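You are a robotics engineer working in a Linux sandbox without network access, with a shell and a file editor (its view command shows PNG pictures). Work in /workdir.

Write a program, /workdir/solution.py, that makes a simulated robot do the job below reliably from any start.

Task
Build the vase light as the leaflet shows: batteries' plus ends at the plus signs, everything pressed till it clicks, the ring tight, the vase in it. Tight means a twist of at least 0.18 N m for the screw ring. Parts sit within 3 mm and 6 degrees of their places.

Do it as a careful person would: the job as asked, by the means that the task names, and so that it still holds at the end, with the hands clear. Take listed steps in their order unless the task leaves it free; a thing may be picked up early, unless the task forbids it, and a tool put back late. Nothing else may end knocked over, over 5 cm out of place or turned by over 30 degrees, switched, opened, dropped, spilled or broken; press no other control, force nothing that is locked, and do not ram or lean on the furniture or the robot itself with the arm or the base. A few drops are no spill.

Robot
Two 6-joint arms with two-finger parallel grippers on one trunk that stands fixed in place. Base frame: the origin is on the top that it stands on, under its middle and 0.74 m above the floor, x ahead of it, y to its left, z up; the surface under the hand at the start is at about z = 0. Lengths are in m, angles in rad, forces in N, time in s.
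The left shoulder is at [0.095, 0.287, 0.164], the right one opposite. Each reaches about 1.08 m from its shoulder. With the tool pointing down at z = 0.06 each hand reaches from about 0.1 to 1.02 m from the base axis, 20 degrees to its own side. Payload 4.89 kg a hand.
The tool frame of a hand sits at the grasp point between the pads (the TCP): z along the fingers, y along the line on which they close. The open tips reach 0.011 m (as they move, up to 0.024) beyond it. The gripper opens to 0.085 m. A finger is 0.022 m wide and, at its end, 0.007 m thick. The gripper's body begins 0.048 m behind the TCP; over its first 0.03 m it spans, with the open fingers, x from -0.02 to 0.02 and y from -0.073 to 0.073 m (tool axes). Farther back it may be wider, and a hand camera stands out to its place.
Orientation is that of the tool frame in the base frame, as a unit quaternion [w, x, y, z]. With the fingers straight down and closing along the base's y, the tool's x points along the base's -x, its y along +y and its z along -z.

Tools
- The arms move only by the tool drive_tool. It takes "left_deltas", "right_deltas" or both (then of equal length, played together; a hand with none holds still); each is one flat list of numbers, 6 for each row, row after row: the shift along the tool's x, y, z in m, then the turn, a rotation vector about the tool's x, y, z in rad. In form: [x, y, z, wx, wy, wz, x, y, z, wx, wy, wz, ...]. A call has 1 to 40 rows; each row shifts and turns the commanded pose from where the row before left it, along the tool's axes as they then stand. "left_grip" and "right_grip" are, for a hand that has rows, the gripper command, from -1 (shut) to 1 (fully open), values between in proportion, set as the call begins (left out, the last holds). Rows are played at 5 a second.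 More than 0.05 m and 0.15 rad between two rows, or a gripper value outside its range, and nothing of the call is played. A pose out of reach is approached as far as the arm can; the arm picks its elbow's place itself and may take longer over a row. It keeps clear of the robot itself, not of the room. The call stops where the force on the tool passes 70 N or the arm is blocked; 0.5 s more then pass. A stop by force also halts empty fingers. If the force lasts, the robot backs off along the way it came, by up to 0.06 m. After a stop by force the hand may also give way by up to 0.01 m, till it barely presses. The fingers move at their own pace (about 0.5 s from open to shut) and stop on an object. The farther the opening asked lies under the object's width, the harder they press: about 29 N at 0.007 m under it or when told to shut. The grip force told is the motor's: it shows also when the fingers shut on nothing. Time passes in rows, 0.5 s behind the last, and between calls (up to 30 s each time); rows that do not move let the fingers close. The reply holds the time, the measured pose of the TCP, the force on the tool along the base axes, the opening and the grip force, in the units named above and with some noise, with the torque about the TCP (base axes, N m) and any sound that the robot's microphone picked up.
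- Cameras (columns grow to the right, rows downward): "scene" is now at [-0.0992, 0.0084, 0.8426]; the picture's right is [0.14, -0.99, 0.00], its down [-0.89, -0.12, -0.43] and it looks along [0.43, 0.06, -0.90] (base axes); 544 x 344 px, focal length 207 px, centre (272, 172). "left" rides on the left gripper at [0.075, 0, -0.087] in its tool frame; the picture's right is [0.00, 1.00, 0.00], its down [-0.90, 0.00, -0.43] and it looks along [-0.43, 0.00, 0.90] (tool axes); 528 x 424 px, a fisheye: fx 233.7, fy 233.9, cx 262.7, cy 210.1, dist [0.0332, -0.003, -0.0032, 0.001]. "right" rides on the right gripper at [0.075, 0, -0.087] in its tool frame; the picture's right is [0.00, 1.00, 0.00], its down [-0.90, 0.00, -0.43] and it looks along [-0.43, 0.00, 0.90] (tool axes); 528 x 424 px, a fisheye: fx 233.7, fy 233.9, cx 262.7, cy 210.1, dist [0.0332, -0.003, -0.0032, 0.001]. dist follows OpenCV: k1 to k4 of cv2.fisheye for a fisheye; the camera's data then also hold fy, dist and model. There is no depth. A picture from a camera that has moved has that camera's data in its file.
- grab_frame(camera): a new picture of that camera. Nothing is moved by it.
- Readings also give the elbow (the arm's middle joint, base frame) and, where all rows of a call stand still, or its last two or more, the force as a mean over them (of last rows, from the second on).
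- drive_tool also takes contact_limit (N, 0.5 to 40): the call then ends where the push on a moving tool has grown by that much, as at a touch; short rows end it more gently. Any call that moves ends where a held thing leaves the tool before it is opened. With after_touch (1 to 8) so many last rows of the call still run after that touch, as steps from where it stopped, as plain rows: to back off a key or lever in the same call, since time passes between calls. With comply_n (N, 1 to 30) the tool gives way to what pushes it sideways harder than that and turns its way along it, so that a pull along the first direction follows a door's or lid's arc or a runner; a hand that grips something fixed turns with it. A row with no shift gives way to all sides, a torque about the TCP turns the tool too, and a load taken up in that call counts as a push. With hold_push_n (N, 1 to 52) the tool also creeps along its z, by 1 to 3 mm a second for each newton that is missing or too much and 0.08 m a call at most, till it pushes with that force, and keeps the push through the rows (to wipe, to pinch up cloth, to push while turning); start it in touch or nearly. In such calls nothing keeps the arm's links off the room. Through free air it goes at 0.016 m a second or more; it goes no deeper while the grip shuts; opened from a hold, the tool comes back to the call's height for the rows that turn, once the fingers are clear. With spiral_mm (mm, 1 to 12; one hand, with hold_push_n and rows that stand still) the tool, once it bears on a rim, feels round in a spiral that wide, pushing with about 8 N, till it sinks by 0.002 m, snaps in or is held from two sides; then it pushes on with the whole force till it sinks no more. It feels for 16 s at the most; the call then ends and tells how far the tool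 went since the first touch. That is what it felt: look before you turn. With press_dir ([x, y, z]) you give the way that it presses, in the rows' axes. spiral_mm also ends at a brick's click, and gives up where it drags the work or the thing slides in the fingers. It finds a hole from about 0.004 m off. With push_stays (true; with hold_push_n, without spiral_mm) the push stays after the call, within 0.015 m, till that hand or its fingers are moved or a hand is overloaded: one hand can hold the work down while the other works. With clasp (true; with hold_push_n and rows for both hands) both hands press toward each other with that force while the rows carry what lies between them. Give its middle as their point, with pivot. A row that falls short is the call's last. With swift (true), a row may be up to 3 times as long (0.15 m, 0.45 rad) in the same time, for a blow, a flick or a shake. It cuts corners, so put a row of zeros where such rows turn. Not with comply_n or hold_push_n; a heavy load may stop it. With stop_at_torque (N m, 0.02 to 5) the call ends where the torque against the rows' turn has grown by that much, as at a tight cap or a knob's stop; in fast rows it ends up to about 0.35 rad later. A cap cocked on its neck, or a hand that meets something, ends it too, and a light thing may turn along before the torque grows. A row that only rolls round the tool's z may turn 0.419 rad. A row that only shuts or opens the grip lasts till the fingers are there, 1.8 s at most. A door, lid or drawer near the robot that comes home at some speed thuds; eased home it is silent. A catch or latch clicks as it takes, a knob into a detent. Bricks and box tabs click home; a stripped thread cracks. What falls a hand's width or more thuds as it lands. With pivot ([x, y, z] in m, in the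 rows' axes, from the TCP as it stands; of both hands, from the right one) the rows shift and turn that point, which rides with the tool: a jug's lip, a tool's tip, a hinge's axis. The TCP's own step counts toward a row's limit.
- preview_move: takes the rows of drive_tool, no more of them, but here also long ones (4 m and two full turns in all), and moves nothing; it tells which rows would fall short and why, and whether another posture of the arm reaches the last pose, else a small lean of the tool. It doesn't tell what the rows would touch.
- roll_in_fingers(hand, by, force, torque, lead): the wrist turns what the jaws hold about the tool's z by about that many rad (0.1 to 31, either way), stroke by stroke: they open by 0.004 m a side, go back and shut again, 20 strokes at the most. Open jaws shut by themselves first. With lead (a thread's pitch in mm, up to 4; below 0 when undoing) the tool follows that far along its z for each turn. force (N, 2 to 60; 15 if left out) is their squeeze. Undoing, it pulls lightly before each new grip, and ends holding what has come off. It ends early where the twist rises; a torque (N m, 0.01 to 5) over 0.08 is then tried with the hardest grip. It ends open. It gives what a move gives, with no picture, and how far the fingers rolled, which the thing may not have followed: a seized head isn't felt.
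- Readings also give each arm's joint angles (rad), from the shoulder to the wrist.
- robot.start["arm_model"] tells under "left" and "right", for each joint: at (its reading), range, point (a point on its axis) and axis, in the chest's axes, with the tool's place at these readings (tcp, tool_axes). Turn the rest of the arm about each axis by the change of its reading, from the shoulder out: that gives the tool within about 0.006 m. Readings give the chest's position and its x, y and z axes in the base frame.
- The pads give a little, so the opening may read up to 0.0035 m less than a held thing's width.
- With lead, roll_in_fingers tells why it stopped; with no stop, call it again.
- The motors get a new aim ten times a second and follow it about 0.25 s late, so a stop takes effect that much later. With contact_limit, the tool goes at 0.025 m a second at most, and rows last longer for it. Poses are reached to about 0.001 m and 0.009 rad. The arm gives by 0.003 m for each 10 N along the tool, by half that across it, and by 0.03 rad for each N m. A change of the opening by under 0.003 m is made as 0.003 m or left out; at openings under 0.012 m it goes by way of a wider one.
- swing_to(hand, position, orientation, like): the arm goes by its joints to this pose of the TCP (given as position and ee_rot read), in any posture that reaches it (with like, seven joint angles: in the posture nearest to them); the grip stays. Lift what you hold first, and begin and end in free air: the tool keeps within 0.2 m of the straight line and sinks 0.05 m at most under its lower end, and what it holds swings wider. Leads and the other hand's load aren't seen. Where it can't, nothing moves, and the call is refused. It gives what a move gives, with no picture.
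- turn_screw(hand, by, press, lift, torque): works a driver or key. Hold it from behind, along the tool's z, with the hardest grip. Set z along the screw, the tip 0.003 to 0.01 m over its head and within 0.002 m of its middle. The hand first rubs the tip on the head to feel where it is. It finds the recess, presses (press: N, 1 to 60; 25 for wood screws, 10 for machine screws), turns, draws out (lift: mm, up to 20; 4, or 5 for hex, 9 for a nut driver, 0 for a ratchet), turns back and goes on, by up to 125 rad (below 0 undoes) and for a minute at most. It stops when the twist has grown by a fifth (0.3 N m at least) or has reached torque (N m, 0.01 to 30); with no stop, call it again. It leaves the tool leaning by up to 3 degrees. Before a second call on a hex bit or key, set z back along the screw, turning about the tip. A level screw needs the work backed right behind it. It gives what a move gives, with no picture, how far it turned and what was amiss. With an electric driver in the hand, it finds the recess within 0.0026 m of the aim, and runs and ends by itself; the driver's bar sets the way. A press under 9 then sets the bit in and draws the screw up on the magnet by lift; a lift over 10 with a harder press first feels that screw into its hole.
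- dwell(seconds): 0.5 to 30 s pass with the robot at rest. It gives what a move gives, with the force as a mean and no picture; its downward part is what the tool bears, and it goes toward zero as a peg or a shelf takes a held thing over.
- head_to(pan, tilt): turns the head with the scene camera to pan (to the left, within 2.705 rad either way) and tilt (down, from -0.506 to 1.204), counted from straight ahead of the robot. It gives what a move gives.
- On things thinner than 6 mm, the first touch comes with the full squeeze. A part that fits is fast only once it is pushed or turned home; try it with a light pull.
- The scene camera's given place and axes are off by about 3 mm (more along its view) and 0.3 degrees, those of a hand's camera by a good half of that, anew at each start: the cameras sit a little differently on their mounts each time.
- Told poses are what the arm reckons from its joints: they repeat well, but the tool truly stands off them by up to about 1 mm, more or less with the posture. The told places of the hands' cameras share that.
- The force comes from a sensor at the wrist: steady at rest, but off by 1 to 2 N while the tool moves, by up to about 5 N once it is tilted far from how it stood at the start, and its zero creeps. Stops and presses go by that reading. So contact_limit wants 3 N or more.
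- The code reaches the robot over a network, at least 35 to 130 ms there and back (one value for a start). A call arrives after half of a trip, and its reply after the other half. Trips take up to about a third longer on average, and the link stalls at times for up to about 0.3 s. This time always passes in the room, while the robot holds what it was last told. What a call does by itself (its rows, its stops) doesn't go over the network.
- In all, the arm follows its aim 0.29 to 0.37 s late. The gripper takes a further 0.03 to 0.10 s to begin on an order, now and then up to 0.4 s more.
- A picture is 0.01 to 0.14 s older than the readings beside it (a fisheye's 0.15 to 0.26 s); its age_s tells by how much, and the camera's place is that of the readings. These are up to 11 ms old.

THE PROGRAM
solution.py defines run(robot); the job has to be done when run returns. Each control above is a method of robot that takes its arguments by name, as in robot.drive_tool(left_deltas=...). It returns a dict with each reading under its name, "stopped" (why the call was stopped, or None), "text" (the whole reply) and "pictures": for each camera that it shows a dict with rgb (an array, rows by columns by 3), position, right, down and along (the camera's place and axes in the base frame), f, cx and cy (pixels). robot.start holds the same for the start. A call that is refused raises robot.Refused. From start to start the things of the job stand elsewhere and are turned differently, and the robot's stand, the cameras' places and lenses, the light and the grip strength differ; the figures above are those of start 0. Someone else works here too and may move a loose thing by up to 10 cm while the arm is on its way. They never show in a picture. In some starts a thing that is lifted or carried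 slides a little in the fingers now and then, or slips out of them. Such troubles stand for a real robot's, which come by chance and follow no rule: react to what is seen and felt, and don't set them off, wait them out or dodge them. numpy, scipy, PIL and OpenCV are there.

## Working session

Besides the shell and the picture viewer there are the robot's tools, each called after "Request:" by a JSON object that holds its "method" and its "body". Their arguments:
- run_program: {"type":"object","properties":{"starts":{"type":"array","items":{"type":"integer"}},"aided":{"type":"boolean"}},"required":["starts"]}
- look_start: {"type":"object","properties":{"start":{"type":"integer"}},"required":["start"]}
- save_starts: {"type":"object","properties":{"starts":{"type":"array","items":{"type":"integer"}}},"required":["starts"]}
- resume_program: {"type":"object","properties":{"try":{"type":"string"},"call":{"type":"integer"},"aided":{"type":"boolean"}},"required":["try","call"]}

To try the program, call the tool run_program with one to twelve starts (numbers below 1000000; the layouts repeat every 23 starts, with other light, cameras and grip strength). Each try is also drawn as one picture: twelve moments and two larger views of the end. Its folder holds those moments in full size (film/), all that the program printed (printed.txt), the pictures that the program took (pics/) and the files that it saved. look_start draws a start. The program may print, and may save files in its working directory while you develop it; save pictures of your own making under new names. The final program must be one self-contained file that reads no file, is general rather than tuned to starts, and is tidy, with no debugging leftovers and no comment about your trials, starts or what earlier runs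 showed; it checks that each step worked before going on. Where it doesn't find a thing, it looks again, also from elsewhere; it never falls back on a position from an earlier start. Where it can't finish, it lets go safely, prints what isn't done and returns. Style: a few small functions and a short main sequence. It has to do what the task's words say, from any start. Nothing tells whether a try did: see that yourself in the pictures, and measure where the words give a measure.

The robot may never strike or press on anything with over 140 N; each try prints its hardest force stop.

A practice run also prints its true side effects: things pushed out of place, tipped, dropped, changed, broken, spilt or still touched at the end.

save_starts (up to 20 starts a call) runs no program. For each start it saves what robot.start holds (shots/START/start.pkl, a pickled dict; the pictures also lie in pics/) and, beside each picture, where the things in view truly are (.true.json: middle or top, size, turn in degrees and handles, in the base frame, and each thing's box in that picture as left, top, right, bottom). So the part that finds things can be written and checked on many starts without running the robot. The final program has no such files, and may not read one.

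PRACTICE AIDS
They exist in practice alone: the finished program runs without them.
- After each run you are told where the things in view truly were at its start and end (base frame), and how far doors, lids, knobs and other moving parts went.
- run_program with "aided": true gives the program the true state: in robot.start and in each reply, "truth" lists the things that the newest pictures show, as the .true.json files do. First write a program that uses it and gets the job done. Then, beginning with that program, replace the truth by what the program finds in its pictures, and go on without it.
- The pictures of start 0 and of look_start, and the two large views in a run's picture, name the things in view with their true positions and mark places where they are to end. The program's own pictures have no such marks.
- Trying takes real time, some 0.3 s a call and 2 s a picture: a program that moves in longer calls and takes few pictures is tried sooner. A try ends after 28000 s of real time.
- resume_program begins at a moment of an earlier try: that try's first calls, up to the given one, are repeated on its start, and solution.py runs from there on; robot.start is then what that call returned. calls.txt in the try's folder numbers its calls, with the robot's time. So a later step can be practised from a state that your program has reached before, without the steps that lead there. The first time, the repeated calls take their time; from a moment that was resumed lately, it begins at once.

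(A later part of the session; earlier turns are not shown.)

```bash
cd /workdir; cat src/c_body.py src/e_room.py src/f_arm.py
```

```text
# ---------------------------------------------------------------------------- the robot's shape

SIDE = {"left": 1, "right": -1}
UPPER_ARM, FOREARM, WRIST_STEP, WRIST_ASIDE, HAND_LENGTH = 0.425, 0.392, 0.1, 0.134, 0.242
FINGERTIPS = 0.024  # how far the shut fingers reach beyond the TCP
# Joints are counted as: heading, lift, elbow, and the hand's pitch, tilt and roll.
JOINT_LOW = np.array([-2.9, -1.5, 0.3, -1.0, -1.0, -2.9])
JOINT_HIGH = np.array([2.9, 1.8, 2.73, 1.0, 1.0, 2.9])
JOINT_COST = np.array([1.0, 0.8, 0.6, 0.5, 0.5, 0.3])
COLUMN, TRUNK, LINKS, HAND = slice(0, 3), slice(0, 13), slice(3, 31), slice(24, None)  # groups of an arm's spheres


def shoulder_of(hand):
    return np.array([0.06, 0.42 * SIDE[hand], 0.164])


def joints_at(hand, tools):
    """The joints, elbow up, that reach these poses of the TCP; NaN where there are none."""
    wrist = tools[..., :3, 3] - HAND_LENGTH * tools[..., :3, 2] - shoulder_of(hand)
    with np.errstate(invalid="ignore"):
        out = np.sqrt(wrist[..., 0] ** 2 + wrist[..., 1] ** 2 - WRIST_ASIDE ** 2)
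        heading = np.angle((wrist[..., 0] + 1j * wrist[..., 1]) * (np.nan_to_num(out) + 1j * SIDE[hand] * WRIST_ASIDE))
        turned = Rotation.from_euler("z", -heading) * Rotation.from_matrix((tools @ TOOL_DOWN)[..., :3, :3])
        pitch, tilt, roll = turned.as_euler("YXZ").T
        ahead, above = out - WRIST_STEP * np.cos(pitch), wrist[..., 2] + WRIST_STEP * np.sin(pitch)
        elbow = np.arccos((ahead ** 2 + above ** 2 - UPPER_ARM ** 2 - FOREARM ** 2) / (2 * UPPER_ARM * FOREARM))
    lift = np.arctan2(ahead, above) - np.arctan2(FOREARM * np.sin(elbow), UPPER_ARM + FOREARM * np.cos(elbow))
    return np.stack([heading, lift, elbow, pitch, tilt, roll], -1)


def hand_spheres(opening, load):
    """Rows of x, y, z and radius that cover the gripper, its camera and its load, in the tool's frame."""
    spheres = [(0, 0, z, 0.042) for z in (-0.26, -0.22, -0.18, -0.14, -0.1)]
    spheres += [(0.075, 0, -0.1, 0.028), (0.04, 0, -0.115, 0.025), (-0.04, 0, -0.125, 0.025)]
    for side in (-1, 1):
        pad = side * opening / 2
        spheres += [(0, side * 0.052, -0.064, 0.022), (0, pad + side * 0.016, -0.035, 0.018),
                    (0, pad + side * 0.004, -0.008, 0.013), (0, pad + side * 0.002, 0.012, 0.012)]
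    if load:
        radius = max(load.size[:2]) / 2
        spheres += [(0, 0, load.grip_at[2] - share * load.size[2], radius) for share in (0.3, 0.6)]
    return np.array(spheres)


def arm_shape(hand, joints, opening=0.085, load=None):
    """For each row of joints: the TCP's pose, and spheres that cover the whole arm."""
    heading, lift, elbow, pitch = (joints[:, i, None] for i in range(4))
    ahead = np.hstack([np.cos(heading), np.sin(heading), 0 * heading])
    inward = SIDE[hand] * np.cross(ahead, UP)
    shoulder = shoulder_of(hand) + 0 * ahead
    bend = shoulder + UPPER_ARM * (ahead * np.sin(lift) + UP * np.cos(lift))
    wrist = bend + FOREARM * (ahead * np.sin(lift + elbow) + UP * np.cos(lift + elbow))
    knee = wrist + WRIST_ASIDE * inward
    flange = knee + WRIST_STEP * (ahead * np.cos(pitch) - UP * np.sin(pitch))
    axes = (Rotation.from_euler("z", joints[:, 0]) * Rotation.from_euler("YXZ", joints[:, 3:])).as_matrix() @ TOOL_DOWN[:3, :3]
    tools = frame(flange + HAND_LENGTH * axes[..., 2], axes)
    links = [(shoulder - 0.13 * UP, shoulder, 0.064, 3),
             (shoulder + 0.05 * inward, shoulder + 0.158 * inward, 0.06, 3),
             (shoulder + 0.138 * inward, bend + 0.138 * inward, 0.054, 7),
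             (bend + 0.03 * inward, bend + 0.16 * inward, 0.06, 3),
             (bend, wrist, 0.043, 8),
             (wrist - 0.03 * inward, knee, 0.042, 4),
             (knee, flange, 0.042, 3)]
    covers = hand_spheres(opening, load)
    centres = [np.linspace(a, b, count, axis=1) for a, b, _, count in links] + [transformed(tools, covers[:, :3])]
    radii = np.concatenate([[radius] * count for *_, radius, count in links] + [covers[:, 3]])
    return tools, np.dstack([np.hstack(centres), np.tile(radii, (len(joints), 1))])


def gap_to_spheres(spheres, others):
    """For each set of spheres, the smallest gap to the others (one set for all, or one for each)."""
    a, b = spheres[..., :3], others[..., :3]
    squared = (a * a).sum(-1)[..., None] + (b * b).sum(-1)[..., None, :] - 2 * a @ np.swapaxes(b, -1, -2)
    return (np.sqrt(np.abs(squared)) - spheres[..., 3, None] - others[..., None, :, 3]).min((-1, -2))


def gap_to_blocks(spheres, blocks):
    """The same for blocks, each given by the pose of its foot, its size and its corner radius."""
    gap = np.full(len(spheres), np.inf)
    for foot, size, corner in blocks:
        half = np.array(size) / 2
        outside = np.abs(transformed(inv(foot), spheres[..., :3]) - half * UP) - half + [corner, corner, 0]
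        sideways = norm(np.maximum(outside[..., :2], 0), axis=-1) - corner
        distance = np.hypot(np.maximum(sideways, 0), np.maximum(outside[..., 2], 0))
        gap = np.minimum(gap, (distance - spheres[..., 3]).min(-1))
    return gap


CAMERA_POST = [(pose(), (0.095, 0.095, 0.09), 0.047),
               (pose(-0.025, 0, 0.085), (0.2, 0.056, 0.018), 0.0),
               (pose(0, 0, 0.1, pitch=-0.24), (0.05, 0.04, 0.28), 0.02),
               (pose(-0.07, 0, 0.35, pitch=-0.1), (0.07, 0.05, 0.6), 0.025)]



# ---------------------------------------------------------------------------- what stands where

# How sure a picture has to be of a part in a new place; the parts that are easiest to tell come first.
SURE = {PLINTH: 0.55, VASE: 0.42, RING: 0.5, COVER: 0.6, BATTERY: 0.55, SECOND_BATTERY: 0.55, PUCK: 0.6, CAP: 0.6, KNOB: 0.58,
        TOPPLED: 0.42}
OTHER_FORM = {VASE: TOPPLED, TOPPLED: VASE}


class Room:
    def __init__(self, robot):
        self.robot = robot
        self.arms = []
        self.table = self.leaflet = None
        self.places = {}        # the poses of the loose parts, as far as they are known
        self.last_seen = {}     # where the lost ones were
        self.fitted = []
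        self.snags = []         # blocks where a fingertip ran into something
        self.bare = np.zeros(TABLE_GRID.shape[:2], bool)
        self.holder = self.bare.copy()      # where the batteries' holder stands, which looks like wood

    def leaflet_block(self):
        """The leaflet without its lowest strip, against which a part may have rolled."""
        return self.leaflet @ LEAFLET_LEAN @ pose(0.05, 0, 0.025), (0.1, 0.43, 0.285), 0.0

    def blocks(self, without=()):
        """All that the arms have to keep clear of; leaving out the plinth also leaves out what is fitted on it."""
        walls = [(self.table @ pose(0.52, 0, -1), (1.0, 6.0, 3.0), 0.0), (self.table @ pose(0, 0.8, -1), (6.0, 1.0, 3.0), 0.0)]
        places = {part: place for part, place in self.places.items() if part not in without}
        if PLINTH in places:
            places.update({part: part.on(places[PLINTH]) for part in self.fitted})
        return CAMERA_POST + [self.leaflet_block()] + walls + self.snags + [part.block(place) for part, place in places.items()]

    def is_bare(self, spot, part, margin):
        radius = np.hypot(*part.size[:2]) / 2 + margin
        nearby = norm(TABLE_GRID - spot[:3, 3], axis=2) < radius
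        ball = np.array([[[*spot[:2, 3], 0.01, radius]]])
        return nearby.any() and self.bare[nearby].mean() > 0.98 and gap_to_blocks(ball, self.blocks())[0] > 0

    def can_slide(self, way):
        """Whether the plinth stays on the bare table and off all things as it goes through these poses."""
        rim = np.array([[x, y, 0.015] for x in np.linspace(-0.1, 0.1, 9) for y in np.linspace(-0.055, 0.055, 5)])
        points = transformed(np.array([self.places[PLINTH], *way]), rim)
        gaps = gap_to_blocks(np.insert(points, 3, 0.0, axis=2), self.blocks(without=[PLINTH]))
        left_behind = np.abs(transformed(inv(self.places[PLINTH]), points[-1])[:, :2]) > [0.125, 0.08]
        cells = np.round((points[-1, left_behind.any(1), :2] - TABLE_GRID[0, 0, :2]) / CELL).astype(int)
        return gaps[1:].min() > min(gaps[0], 0.035) - 0.002 and self.bare[tuple(cells.T)].all()

    def is_in_seat(self, part):
        """Whether a loose part lies in its place on the plinth."""
        if part not in self.places or PLINTH not in self.places:
            return False
        off = step_between(part.on(self.places[PLINTH]), self.places[part])
        turn = 0 if part.is_round else np.sin(off[5]) if part == COVER else off[5]
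        return norm(off[:2]) < 0.005 and abs(off[2] - part.rests / 2) < part.rests / 2 + 0.005 and abs(turn) < 0.15

    def lost(self, part, near):
        self.places.pop(part, None)
        self.last_seen[VASE if part == TOPPLED else part] = near

    def arm_solids(self, looking=None):
        balls = np.vstack([arm.spheres()[0, :HAND.start if arm is looking else None] for arm in self.arms])
        return [ball[:3] + BALL * (ball[3] + 0.004) for ball in balls]

    def map_bare_table(self, picture):
        for part, place in self.places.items():
            if part.kind == "battery" and place[2, 3] == IN_HOLDER:
                self.holder |= norm(TABLE_GRID - place[:3, 3], axis=2) < 0.05
        self.bare = (self.bare | (picture.map_of("wood") > 0.7)) & ~self.holder

    def find(self, picture, part, guess):
        return find_part(picture, part, guess, self.fitted if part == PLINTH else ())

    def find_anew(self, picture, part):
        """Like find, but anywhere on the table; for a part that was lost, also on the plinth."""
        others = [other for other in self.places if other not in (part, OTHER_FORM.get(part))]
        guesses = [best_guess(picture, part, IN_HOLDER * (part.kind == "battery"), self.blocks(without=set(self.places) - set(others)))]
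        if part != PLINTH and part in self.last_seen and PLINTH in self.places:
            plinth = self.places[PLINTH]
            taken = [other.block(other.on(plinth)) for other in self.fitted if other != COVER]
            guesses += [part.on(plinth) @ pose(z=part.rests), best_guess(picture, part, 0.022 if part.kind == "battery" else 0.03, taken)]
        finds = [self.find(picture, part, guess) for guess in guesses if guess is not None]
        finds = [(sure, place) for sure, place in finds if picture.in_view(part, place) > 0.6
                 and all(apart(place, self.places[other]) > 0.008 for other in others if other != PLINTH)]
        return max(finds, key=lambda find: find[0], default=(0, None))

    def notice(self, picture, wanted=None):
        """Takes the places of the loose parts from a picture; gives those that it shows, with how sure it is."""
        away = self.fitted + [arm.load for arm in self.arms]
        vase = TOPPLED if TOPPLED in [*self.places, *away] else VASE
        loose = [part for part in SURE if part not in away + [OTHER_FORM[vase]]]
        finds = {part: self.find(picture, part, self.places[part]) for part in loose
                 if part == wanted or part in self.places and picture.in_view(part, self.places[part]) > 0.5}
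        seen = {part: sure for part, (sure, _) in finds.items() if sure > SURE[part]}
        self.places.update({part: finds[part][1] for part in seen})
        for part in loose:
            if part not in seen and (part in finds or part not in self.places):
                sure, place = self.find_anew(picture, part)
                if part in finds and sure <= finds[part][0]:
                    sure, place = finds[part]
                if sure > SURE[part] * (0.6 if part in finds and apart(place, self.places[part]) < 0.12 else 1):
                    self.places[part], seen[part] = place, sure
        if vase in loose and VASE in self.last_seen:    # it may stand or lie after a fall
            sure, place = self.find_anew(picture, OTHER_FORM[vase])
            if sure > max(SURE[vase], seen.get(vase, 0)):
                self.places.pop(vase, None)
                seen.pop(vase, None)
                self.places[OTHER_FORM[vase]] = place
        self.map_bare_table(picture)
        return seen

    def locate(self, arm, part):
        """Looks from where the hand stands; if that doesn't show the part, it counts as lost."""
        place = self.places[part]
        if part not in self.notice(arm.look(), part):
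            self.lost(part, place)
        return part in self.places

    def shows_in_seat(self, arm, part):
        return self.find(arm.look(), part, part.on(self.places[PLINTH]))[0] > SURE[part]

    def look_at(self, arms, point):
        """Takes a picture from high over this point, with the hand that gets there best."""
        cameras = np.array([pose(point[0, 3] + x, point[1, 3] + y, z) for z in (0.3, 0.36)
                            for x in np.linspace(-0.1, 0.1, 5) for y in np.linspace(-0.1, 0.1, 5)])
        tools = (cameras[:, None] @ spins(12) @ TOOL_DOWN @ pose(-0.04)).reshape(-1, 4, 4)
        off = norm((tools @ pose(0.04))[:, :2, 3] - point[:2, 3], axis=1)
        merit = np.array([arm.rate(tools[:, None], self.blocks(), OPEN, arm.load) - 10 * off for arm in arms])
        if np.isfinite(merit).any():
            which, best = np.unravel_index(np.argmax(merit + RANDOM.uniform(0, 0.3, merit.shape)), merit.shape)
            arms[which].travel([tools[best]], None if arms[which].load else OPEN)
            self.notice(arms[which].look())

    def viewpoints(self):
        return [self.leaflet @ pose(-ahead, left) for ahead, left in
                [(0.26, 0.36), (0.26, -0.08), (0.42, 0.14), (0.1, 0.2), (0.45, 0.5), (0.42, -0.25), (0.05, 0.55)]]

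    def survey(self, tried):
        """Finds the table and the leaflet with the head's camera, and then the parts in front of the leaflet."""
        for arm in self.arms:
            arm.rise(arm.aim[2, 3] + (0.02 if tried else 0.1))
        if tried:
            pan, tilt = self.robot.start["head pan, tilt"]
            self.robot.head_to(pan=pan - 0.15 * tried * (-1) ** tried, tilt=tilt)
        shot = self.robot.grab_frame(camera="scene")["pictures"]["scene"]
        scene = Picture(shot, told_camera(shot), self.arm_solids())
        self.table = find_table(scene)
        self.leaflet = find_leaflet(scene, self.table)
        self.map_bare_table(scene)
        for arm in self.arms:
            arm.retreat = arm_shape(arm.hand, arm.stands()[-1:])[1][0, TRUNK]
        for point in self.viewpoints()[:2]:
            self.look_at(self.arms, point)

    def search(self, arms, part):
        """The part's pose; if it isn't known, looks for it from one place after another."""
        points = self.viewpoints()
        if part in self.last_seen:
            near = self.last_seen[part]
            points = [near] + sorted(points + [near], key=lambda point: apart(point, near))
        for point in points:
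            if part not in self.places and OTHER_FORM.get(part) not in self.places:
                self.look_at(arms, point)
        if part not in self.places:
            raise Trouble("it has fallen over" if OTHER_FORM.get(part) in self.places else f"the {part.name} is nowhere to be seen")
        return self.places[part]

# ---------------------------------------------------------------------------- moving an arm

HOVER, NEAR = 0.15, 0.045  # how far behind its goal the tool stands for a first and a last look
FEEL_FROM = 0.034          # from how far behind its goal it feels its way
STIFFNESS = 2700
OPEN = 0.085
OVER_CLUTTER = (pose(), (4.0, 4.0, 0.11), 0.0)
FOLDS = [(-0.1, 1.7), (-0.5, 1.9), (0.2, 1.3), (-0.15, 2.0), (0.2, 1.65)]  # lift and elbow of a waiting arm


def backed(tool, by):
    return tool @ pose(z=-by)


def approach(tools):
    """For each pose, five poses on the way down to it."""
    return tools[..., None, :, :] @ np.array([pose(z=-by) for by in np.linspace(HOVER, 0, 5)])


class Arm:
    def __init__(self, robot, hand, room):
        self.robot, self.hand, self.room = robot, hand, room
        self.reading = robot.start
        self.aim = self.tool
        self.opening = self.read("gripper_width")
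        self.other = None       # the other arm
        self.load = None        # the part in the fingers
        self.held = None        # its pose in the tool's frame
        shot = robot.start["pictures"][hand]
        self.told_mount = inv(self.tool) @ told_camera(shot)
        self.mount, self.mount_support = find_mount(shot, self.told_mount)
        self.clicked = False
        self.barred = np.full((1, 6), np.inf)   # joints that turned out not to be reachable
        self.retreat = None     # its shoulder and upper arm, turned as far out of the other's way as they go

    def read(self, name):
        return np.array(self.reading[f"{self.hand}_{name}"])

    @property
    def tool(self):
        return frame(self.read("position"), Rotation.from_quat(np.roll(self.read("ee_rot"), -1)).as_matrix())

    def slid(self):
        """How far the load seems to have slid down in the fingers."""
        return max(self.held[2, 3] - self.load.grip_at[2], 0)

    def spheres(self, tools=None):
        joints = joints_at(self.hand, self.aim[None] if tools is None else tools)
        return arm_shape(self.hand, joints, self.opening, self.load)[1]

    def look(self):
        """A picture of the hand's camera, from which it also learns how the camera sits or how far the load has slid."""
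        shot = self.robot.grab_frame(camera=self.hand)["pictures"][self.hand]
        if self.opening == OPEN:
            self.mount, self.mount_support = max(find_mount(shot, self.told_mount), (self.mount, self.mount_support), key=lambda find: find[1])
        screens = self.room.arm_solids(self) + [block_solid(*block) for block in CAMERA_POST + [self.room.leaflet_block()]]
        screens += [transformed(self.tool, points) for points in gripper_solids(self.read("gripper_width"))]
        picture = Picture(shot, self.tool @ self.mount, screens)
        if self.load:
            self.held = find_load(picture, self.load, self.tool, self.held)
            picture.hide(picture.open, block_solid(*self.load.block(self.tool @ self.held), margin=0.005))
        return picture

    def drive(self, poses=(), opening=None, rest=0, **options):
        """Plays the poses as rows; tells whether the call was stopped on the way."""
        poses = np.array([self.aim, *poses])
        poses = np.concatenate([poses, poses[[-1] * rest]])
        if opening is not None:
            self.opening = opening
            options[f"{self.hand}_grip"] = float(np.clip(opening / 0.0425 - 1, -1, 1))
        for first in range(0, len(poses) - 1, 40):
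            leg = poses[first:first + 41]
            options[f"{self.hand}_deltas"] = step_between(leg[:-1], leg[1:]).ravel().tolist()
            self.reading = self.robot.drive_tool(**options)
            self.clicked |= any(word in self.reading["text"] for word in ("snap", "click"))
            self.aim = leg[-1]
            if "on the row's line" in self.reading["text"]:
                way = step_between(leg[0], leg[-1])[:3]
                self.aim = stepped(leg[0], np.r_[way * (step_between(leg[0], self.tool)[:3] @ way) / (way @ way), 0, 0, 0])
            elif self.reading["stopped"] or self.falls_short() or "commanded pose" in self.reading["text"]:
                self.aim = self.tool
            if self.reading["stopped"]:
                return True
        return False

    def falls_short(self):
        """Whether the tool stands farther off its aim than the force on it explains."""
        return norm(step_between(self.aim, self.tool)[:3]) > 0.005 + norm(self.read("contact_force")) / STIFFNESS

    def follow(self, poses, opening=None):
        """A move through free air, which has to arrive with its load."""
        for _ in range(2):
            stopped = self.drive(poses, opening, rest=2)
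            self.check_grip()
            short = norm(step_between(poses[-1], self.tool)[:3])
            if short < 0.003:
                return
            self.aim, poses = self.tool, line(self.tool, poses[-1])
            if stopped or short > 0.02:
                break
        self.bar(poses[-1])
        raise Trouble(f"the {self.hand} hand did not arrive")

    def bar(self, tool):
        self.barred = np.vstack([self.barred, joints_at(self.hand, tool)])

    def check_grip(self):
        part = self.load
        if part and abs(self.read("gripper_width") - self.opening) > (0.008 if part == PLINTH else 0.004):
            self.load = None
            self.room.lost(part, self.tool)
            raise Trouble(f"the {part.name} is not in the fingers")

    def move(self, goal, opening=None):
        self.follow(line(self.aim, goal), opening)

    def rise(self, height):
        """Goes straight up, as far as it can, till the TCP is this high."""
        if self.aim[2, 3] < height - 0.001:
            self.drive(line(self.aim, pose(z=height - self.aim[2, 3]) @ self.aim), rest=2)
            self.check_grip()

    def settle(self, goal):
        """Moves to the goal and takes out the last fraction of a millimetre across the tool."""
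        self.move(goal)
        for _ in range(2):
            error = step_between(self.tool, goal)
            if norm(error[:2]) > 0.0004:
                self.move(self.aim @ pose(*error[:2], yaw=error[5]))

    def feel(self, depth, force=5.0, spacing=0.003, way=None):
        """Goes straight ahead, or this way, by up to this depth; tells whether it met this force, and eases off."""
        way = self.aim[:3, 2] if way is None else way
        stopped = self.drive(line(self.aim, pose(*way * depth) @ self.aim, spacing), contact_limit=force)
        push = -self.read("contact_force") @ way
        if push > 8:
            self.drive([pose(*way * (3 - push) / STIFFNESS) @ self.aim])
        return stopped or push > force / 2

    def lower(self, goal, way):
        """Feels its way to the goal, where a touch has to be felt twice; tells whether there was one."""
        return all(self.feel((goal - self.aim)[:3, 3] @ way, way=way) and (goal - self.tool)[:3, 3] @ way > 0.002 for _ in range(2))

    def clearance(self, joints, blocks, opening, load=None, other=None):
        """For each row of joints, the room that the arm has; below 0 where it can't stand so."""
        spheres = arm_shape(self.hand, np.nan_to_num(joints), opening, load)[1]
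        other = self.other.retreat if other is None else other
        gaps = [gap_to_blocks(spheres[:, COLUMN.stop:], blocks),
                gap_to_blocks(spheres[:, LINKS], CAMERA_POST) - 0.02,
                gap_to_spheres(spheres[:, COLUMN.stop:HAND.start], other) - 0.02,
                gap_to_spheres(spheres[:, HAND], other) - 0.037,
                gap_to_spheres(spheres[:, HAND], spheres[:, TRUNK]) - 0.037]
        return np.where(((joints >= JOINT_LOW) & (joints <= JOINT_HIGH)).all(1), np.min(gaps, 0), -1.0)

    def route(self, goal, margin, other):
        """Joint waypoints to the goal that pass over the table's things and by the other spheres, or None."""
        blocks = self.room.blocks()

        def room_at(joints):
            above = gap_to_blocks(arm_shape(self.hand, np.nan_to_num(joints), self.opening, self.load)[1][:, HAND], [OVER_CLUTTER])
            return np.minimum(above, self.clearance(joints, blocks, self.opening, self.load, other))

        ends = joints_at(self.hand, np.array([self.aim, goal]))
        room_at_ends = room_at(ends)
        if gap_to_spheres(self.spheres(goal[None])[:, COLUMN.stop:], other)[0] < 0.02:
            return None

        def is_clear(joints):
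            from_ends = cdist(joints * JOINT_COST, ends * JOINT_COST)
            return room_at(joints) > np.minimum(margin, (room_at_ends - 0.003 + 0.03 * from_ends).min(1))

        vias = ends[RANDOM.integers(2, size=300)] + RANDOM.normal(size=(300, 6)) * [0.6, 0.4, 0.5, 0, 0, 0.8]
        raised = joints_at(self.hand, np.array([pose(z=z) @ tool for z in (0.06, 0.15) for tool in (self.aim, goal)]))
        vias = np.vstack([np.nan_to_num(raised), vias])
        nodes = np.vstack([ends, vias[is_clear(vias)]])
        cost = cdist(nodes * JOINT_COST, nodes * JOINT_COST) + 0.15
        for _ in range(150):
            distance, previous = dijkstra(cost, indices=1, return_predecessors=True)
            if np.isinf(distance[0]):
                break
            path = [0]
            while path[-1] != 1:
                path.append(previous[path[-1]])
            blocked = [(a, b) for a, b in zip(path, path[1:])
                       if not is_clear(np.linspace(nodes[a], nodes[b], int(cost[a, b] / 0.04))).all()]
            if not blocked:
                return nodes[path]
            for a, b in blocked:
                cost[a, b] = cost[b, a] = np.inf
        return None

    def run_route(self, waypoints, opening=None):
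        poses = []
        for a, b in zip(waypoints, waypoints[1:]):
            tools = arm_shape(self.hand, np.linspace(a, b, 400))[0]
            steps = step_between(tools[:-1], tools[1:])
            rows = np.cumsum(np.maximum(norm(steps[:, :3], axis=1) / 0.043, norm(steps[:, 3:], axis=1) / 0.13))
            count = int(rows[-1]) + 1
            poses += [*tools[1 + np.searchsorted(rows, rows[-1] * np.arange(1, count) / count)], tools[-1], tools[-1]]
        self.follow(poses[:-1], opening)

    def stands(self):
        """Rows of joints at which this arm can wait, from turned inward to as far outward as it gets."""
        stands, here = [], joints_at(self.hand, self.aim)
        for heading in np.linspace(-0.8, 2.8, 19) * SIDE[self.hand]:
            folds = np.array([[heading, lift, elbow, 0, 0, here[5]] for lift, elbow in FOLDS])
            free = self.clearance(folds, self.room.blocks(), self.opening, self.load, self.other.spheres()[0, COLUMN]) > 0.012
            if not free.any() and (heading - here[0]) * SIDE[self.hand] > 0:
                break
            stands += list(folds[free])
        return np.array(stands or [here])

    def stand_aside(self, spheres, wanted=0.06):
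        """Takes this arm away from the spheres, if it is nearer than wanted; tells whether it is clear of them."""
        gap = gap_to_spheres(self.spheres(), spheres)[0]
        if gap < wanted:
            stands, other = self.stands(), self.other.spheres()[0]
            tools, shapes = arm_shape(self.hand, stands, self.opening, self.load)
            away = gap_to_spheres(shapes[:, COLUMN.stop:], spheres)
            merit = np.minimum(away, wanted + 0.08) - 0.02 * norm((stands - joints_at(self.hand, self.aim)) * JOINT_COST, axis=1)
            merit += np.minimum(self.clearance(stands, self.room.blocks(), self.opening, self.load, other), 0.05)
            routes = (self.route(tools[i], 0.008, other) for i in np.argsort(-merit)[:5] if away[i] > gap + 0.01)
            waypoints = next((route for route in routes if route is not None), None)
            if waypoints is not None:
                self.run_route(waypoints)
        return gap_to_spheres(self.spheres()[:, COLUMN.stop:], spheres)[0] > 0.025

    def travel(self, tools, opening=None):
        """Goes to the first of these poses, with the other arm out of the way of them all."""
        needed = joints_at(self.hand, np.array(tools))
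        for margin in (0.02, 0.01, 0.005, 0.002):
            spheres = arm_shape(self.hand, needed, self.opening, self.load)[1][:, COLUMN.stop:].reshape(-1, 4)
            if not self.other.stand_aside(spheres):
                self.stand_aside(self.other.spheres()[0], 0.25)
                self.other.stand_aside(spheres)
            waypoints = self.route(tools[0], margin, self.other.spheres()[0])
            if waypoints is not None:
                return self.run_route(waypoints, opening)
            waypoints = self.route(tools[0], margin, self.other.retreat)
            if waypoints is not None:
                needed = np.vstack([needed, *np.linspace(waypoints[:-1], waypoints[1:], 8)])
        self.bar(tools[0])
        raise Trouble(f"the {self.hand} arm finds no free way")

    def rate(self, ways, blocks, opening, load=None):
        """How well each of these series of poses suits this arm; -inf if not at all."""
        joints = joints_at(self.hand, ways.reshape(-1, 4, 4))
        room = self.clearance(joints, blocks, opening, load)
        room[cdist(np.nan_to_num(joints), self.barred).min(1) < 0.15] = -1
        room = room.reshape(len(ways), -1).min(1)
        joints = np.nan_to_num(joints.reshape(len(ways), -1, 6)[:, 0])
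        way = norm((joints - joints_at(self.hand, self.aim)) * JOINT_COST, axis=1)
        stretch = np.maximum(1.0 - joints[:, 2], 0)
        return np.where(room > 0.002, np.minimum(room, 0.03) / 0.01 - way - 2 * stretch, -np.inf)
```

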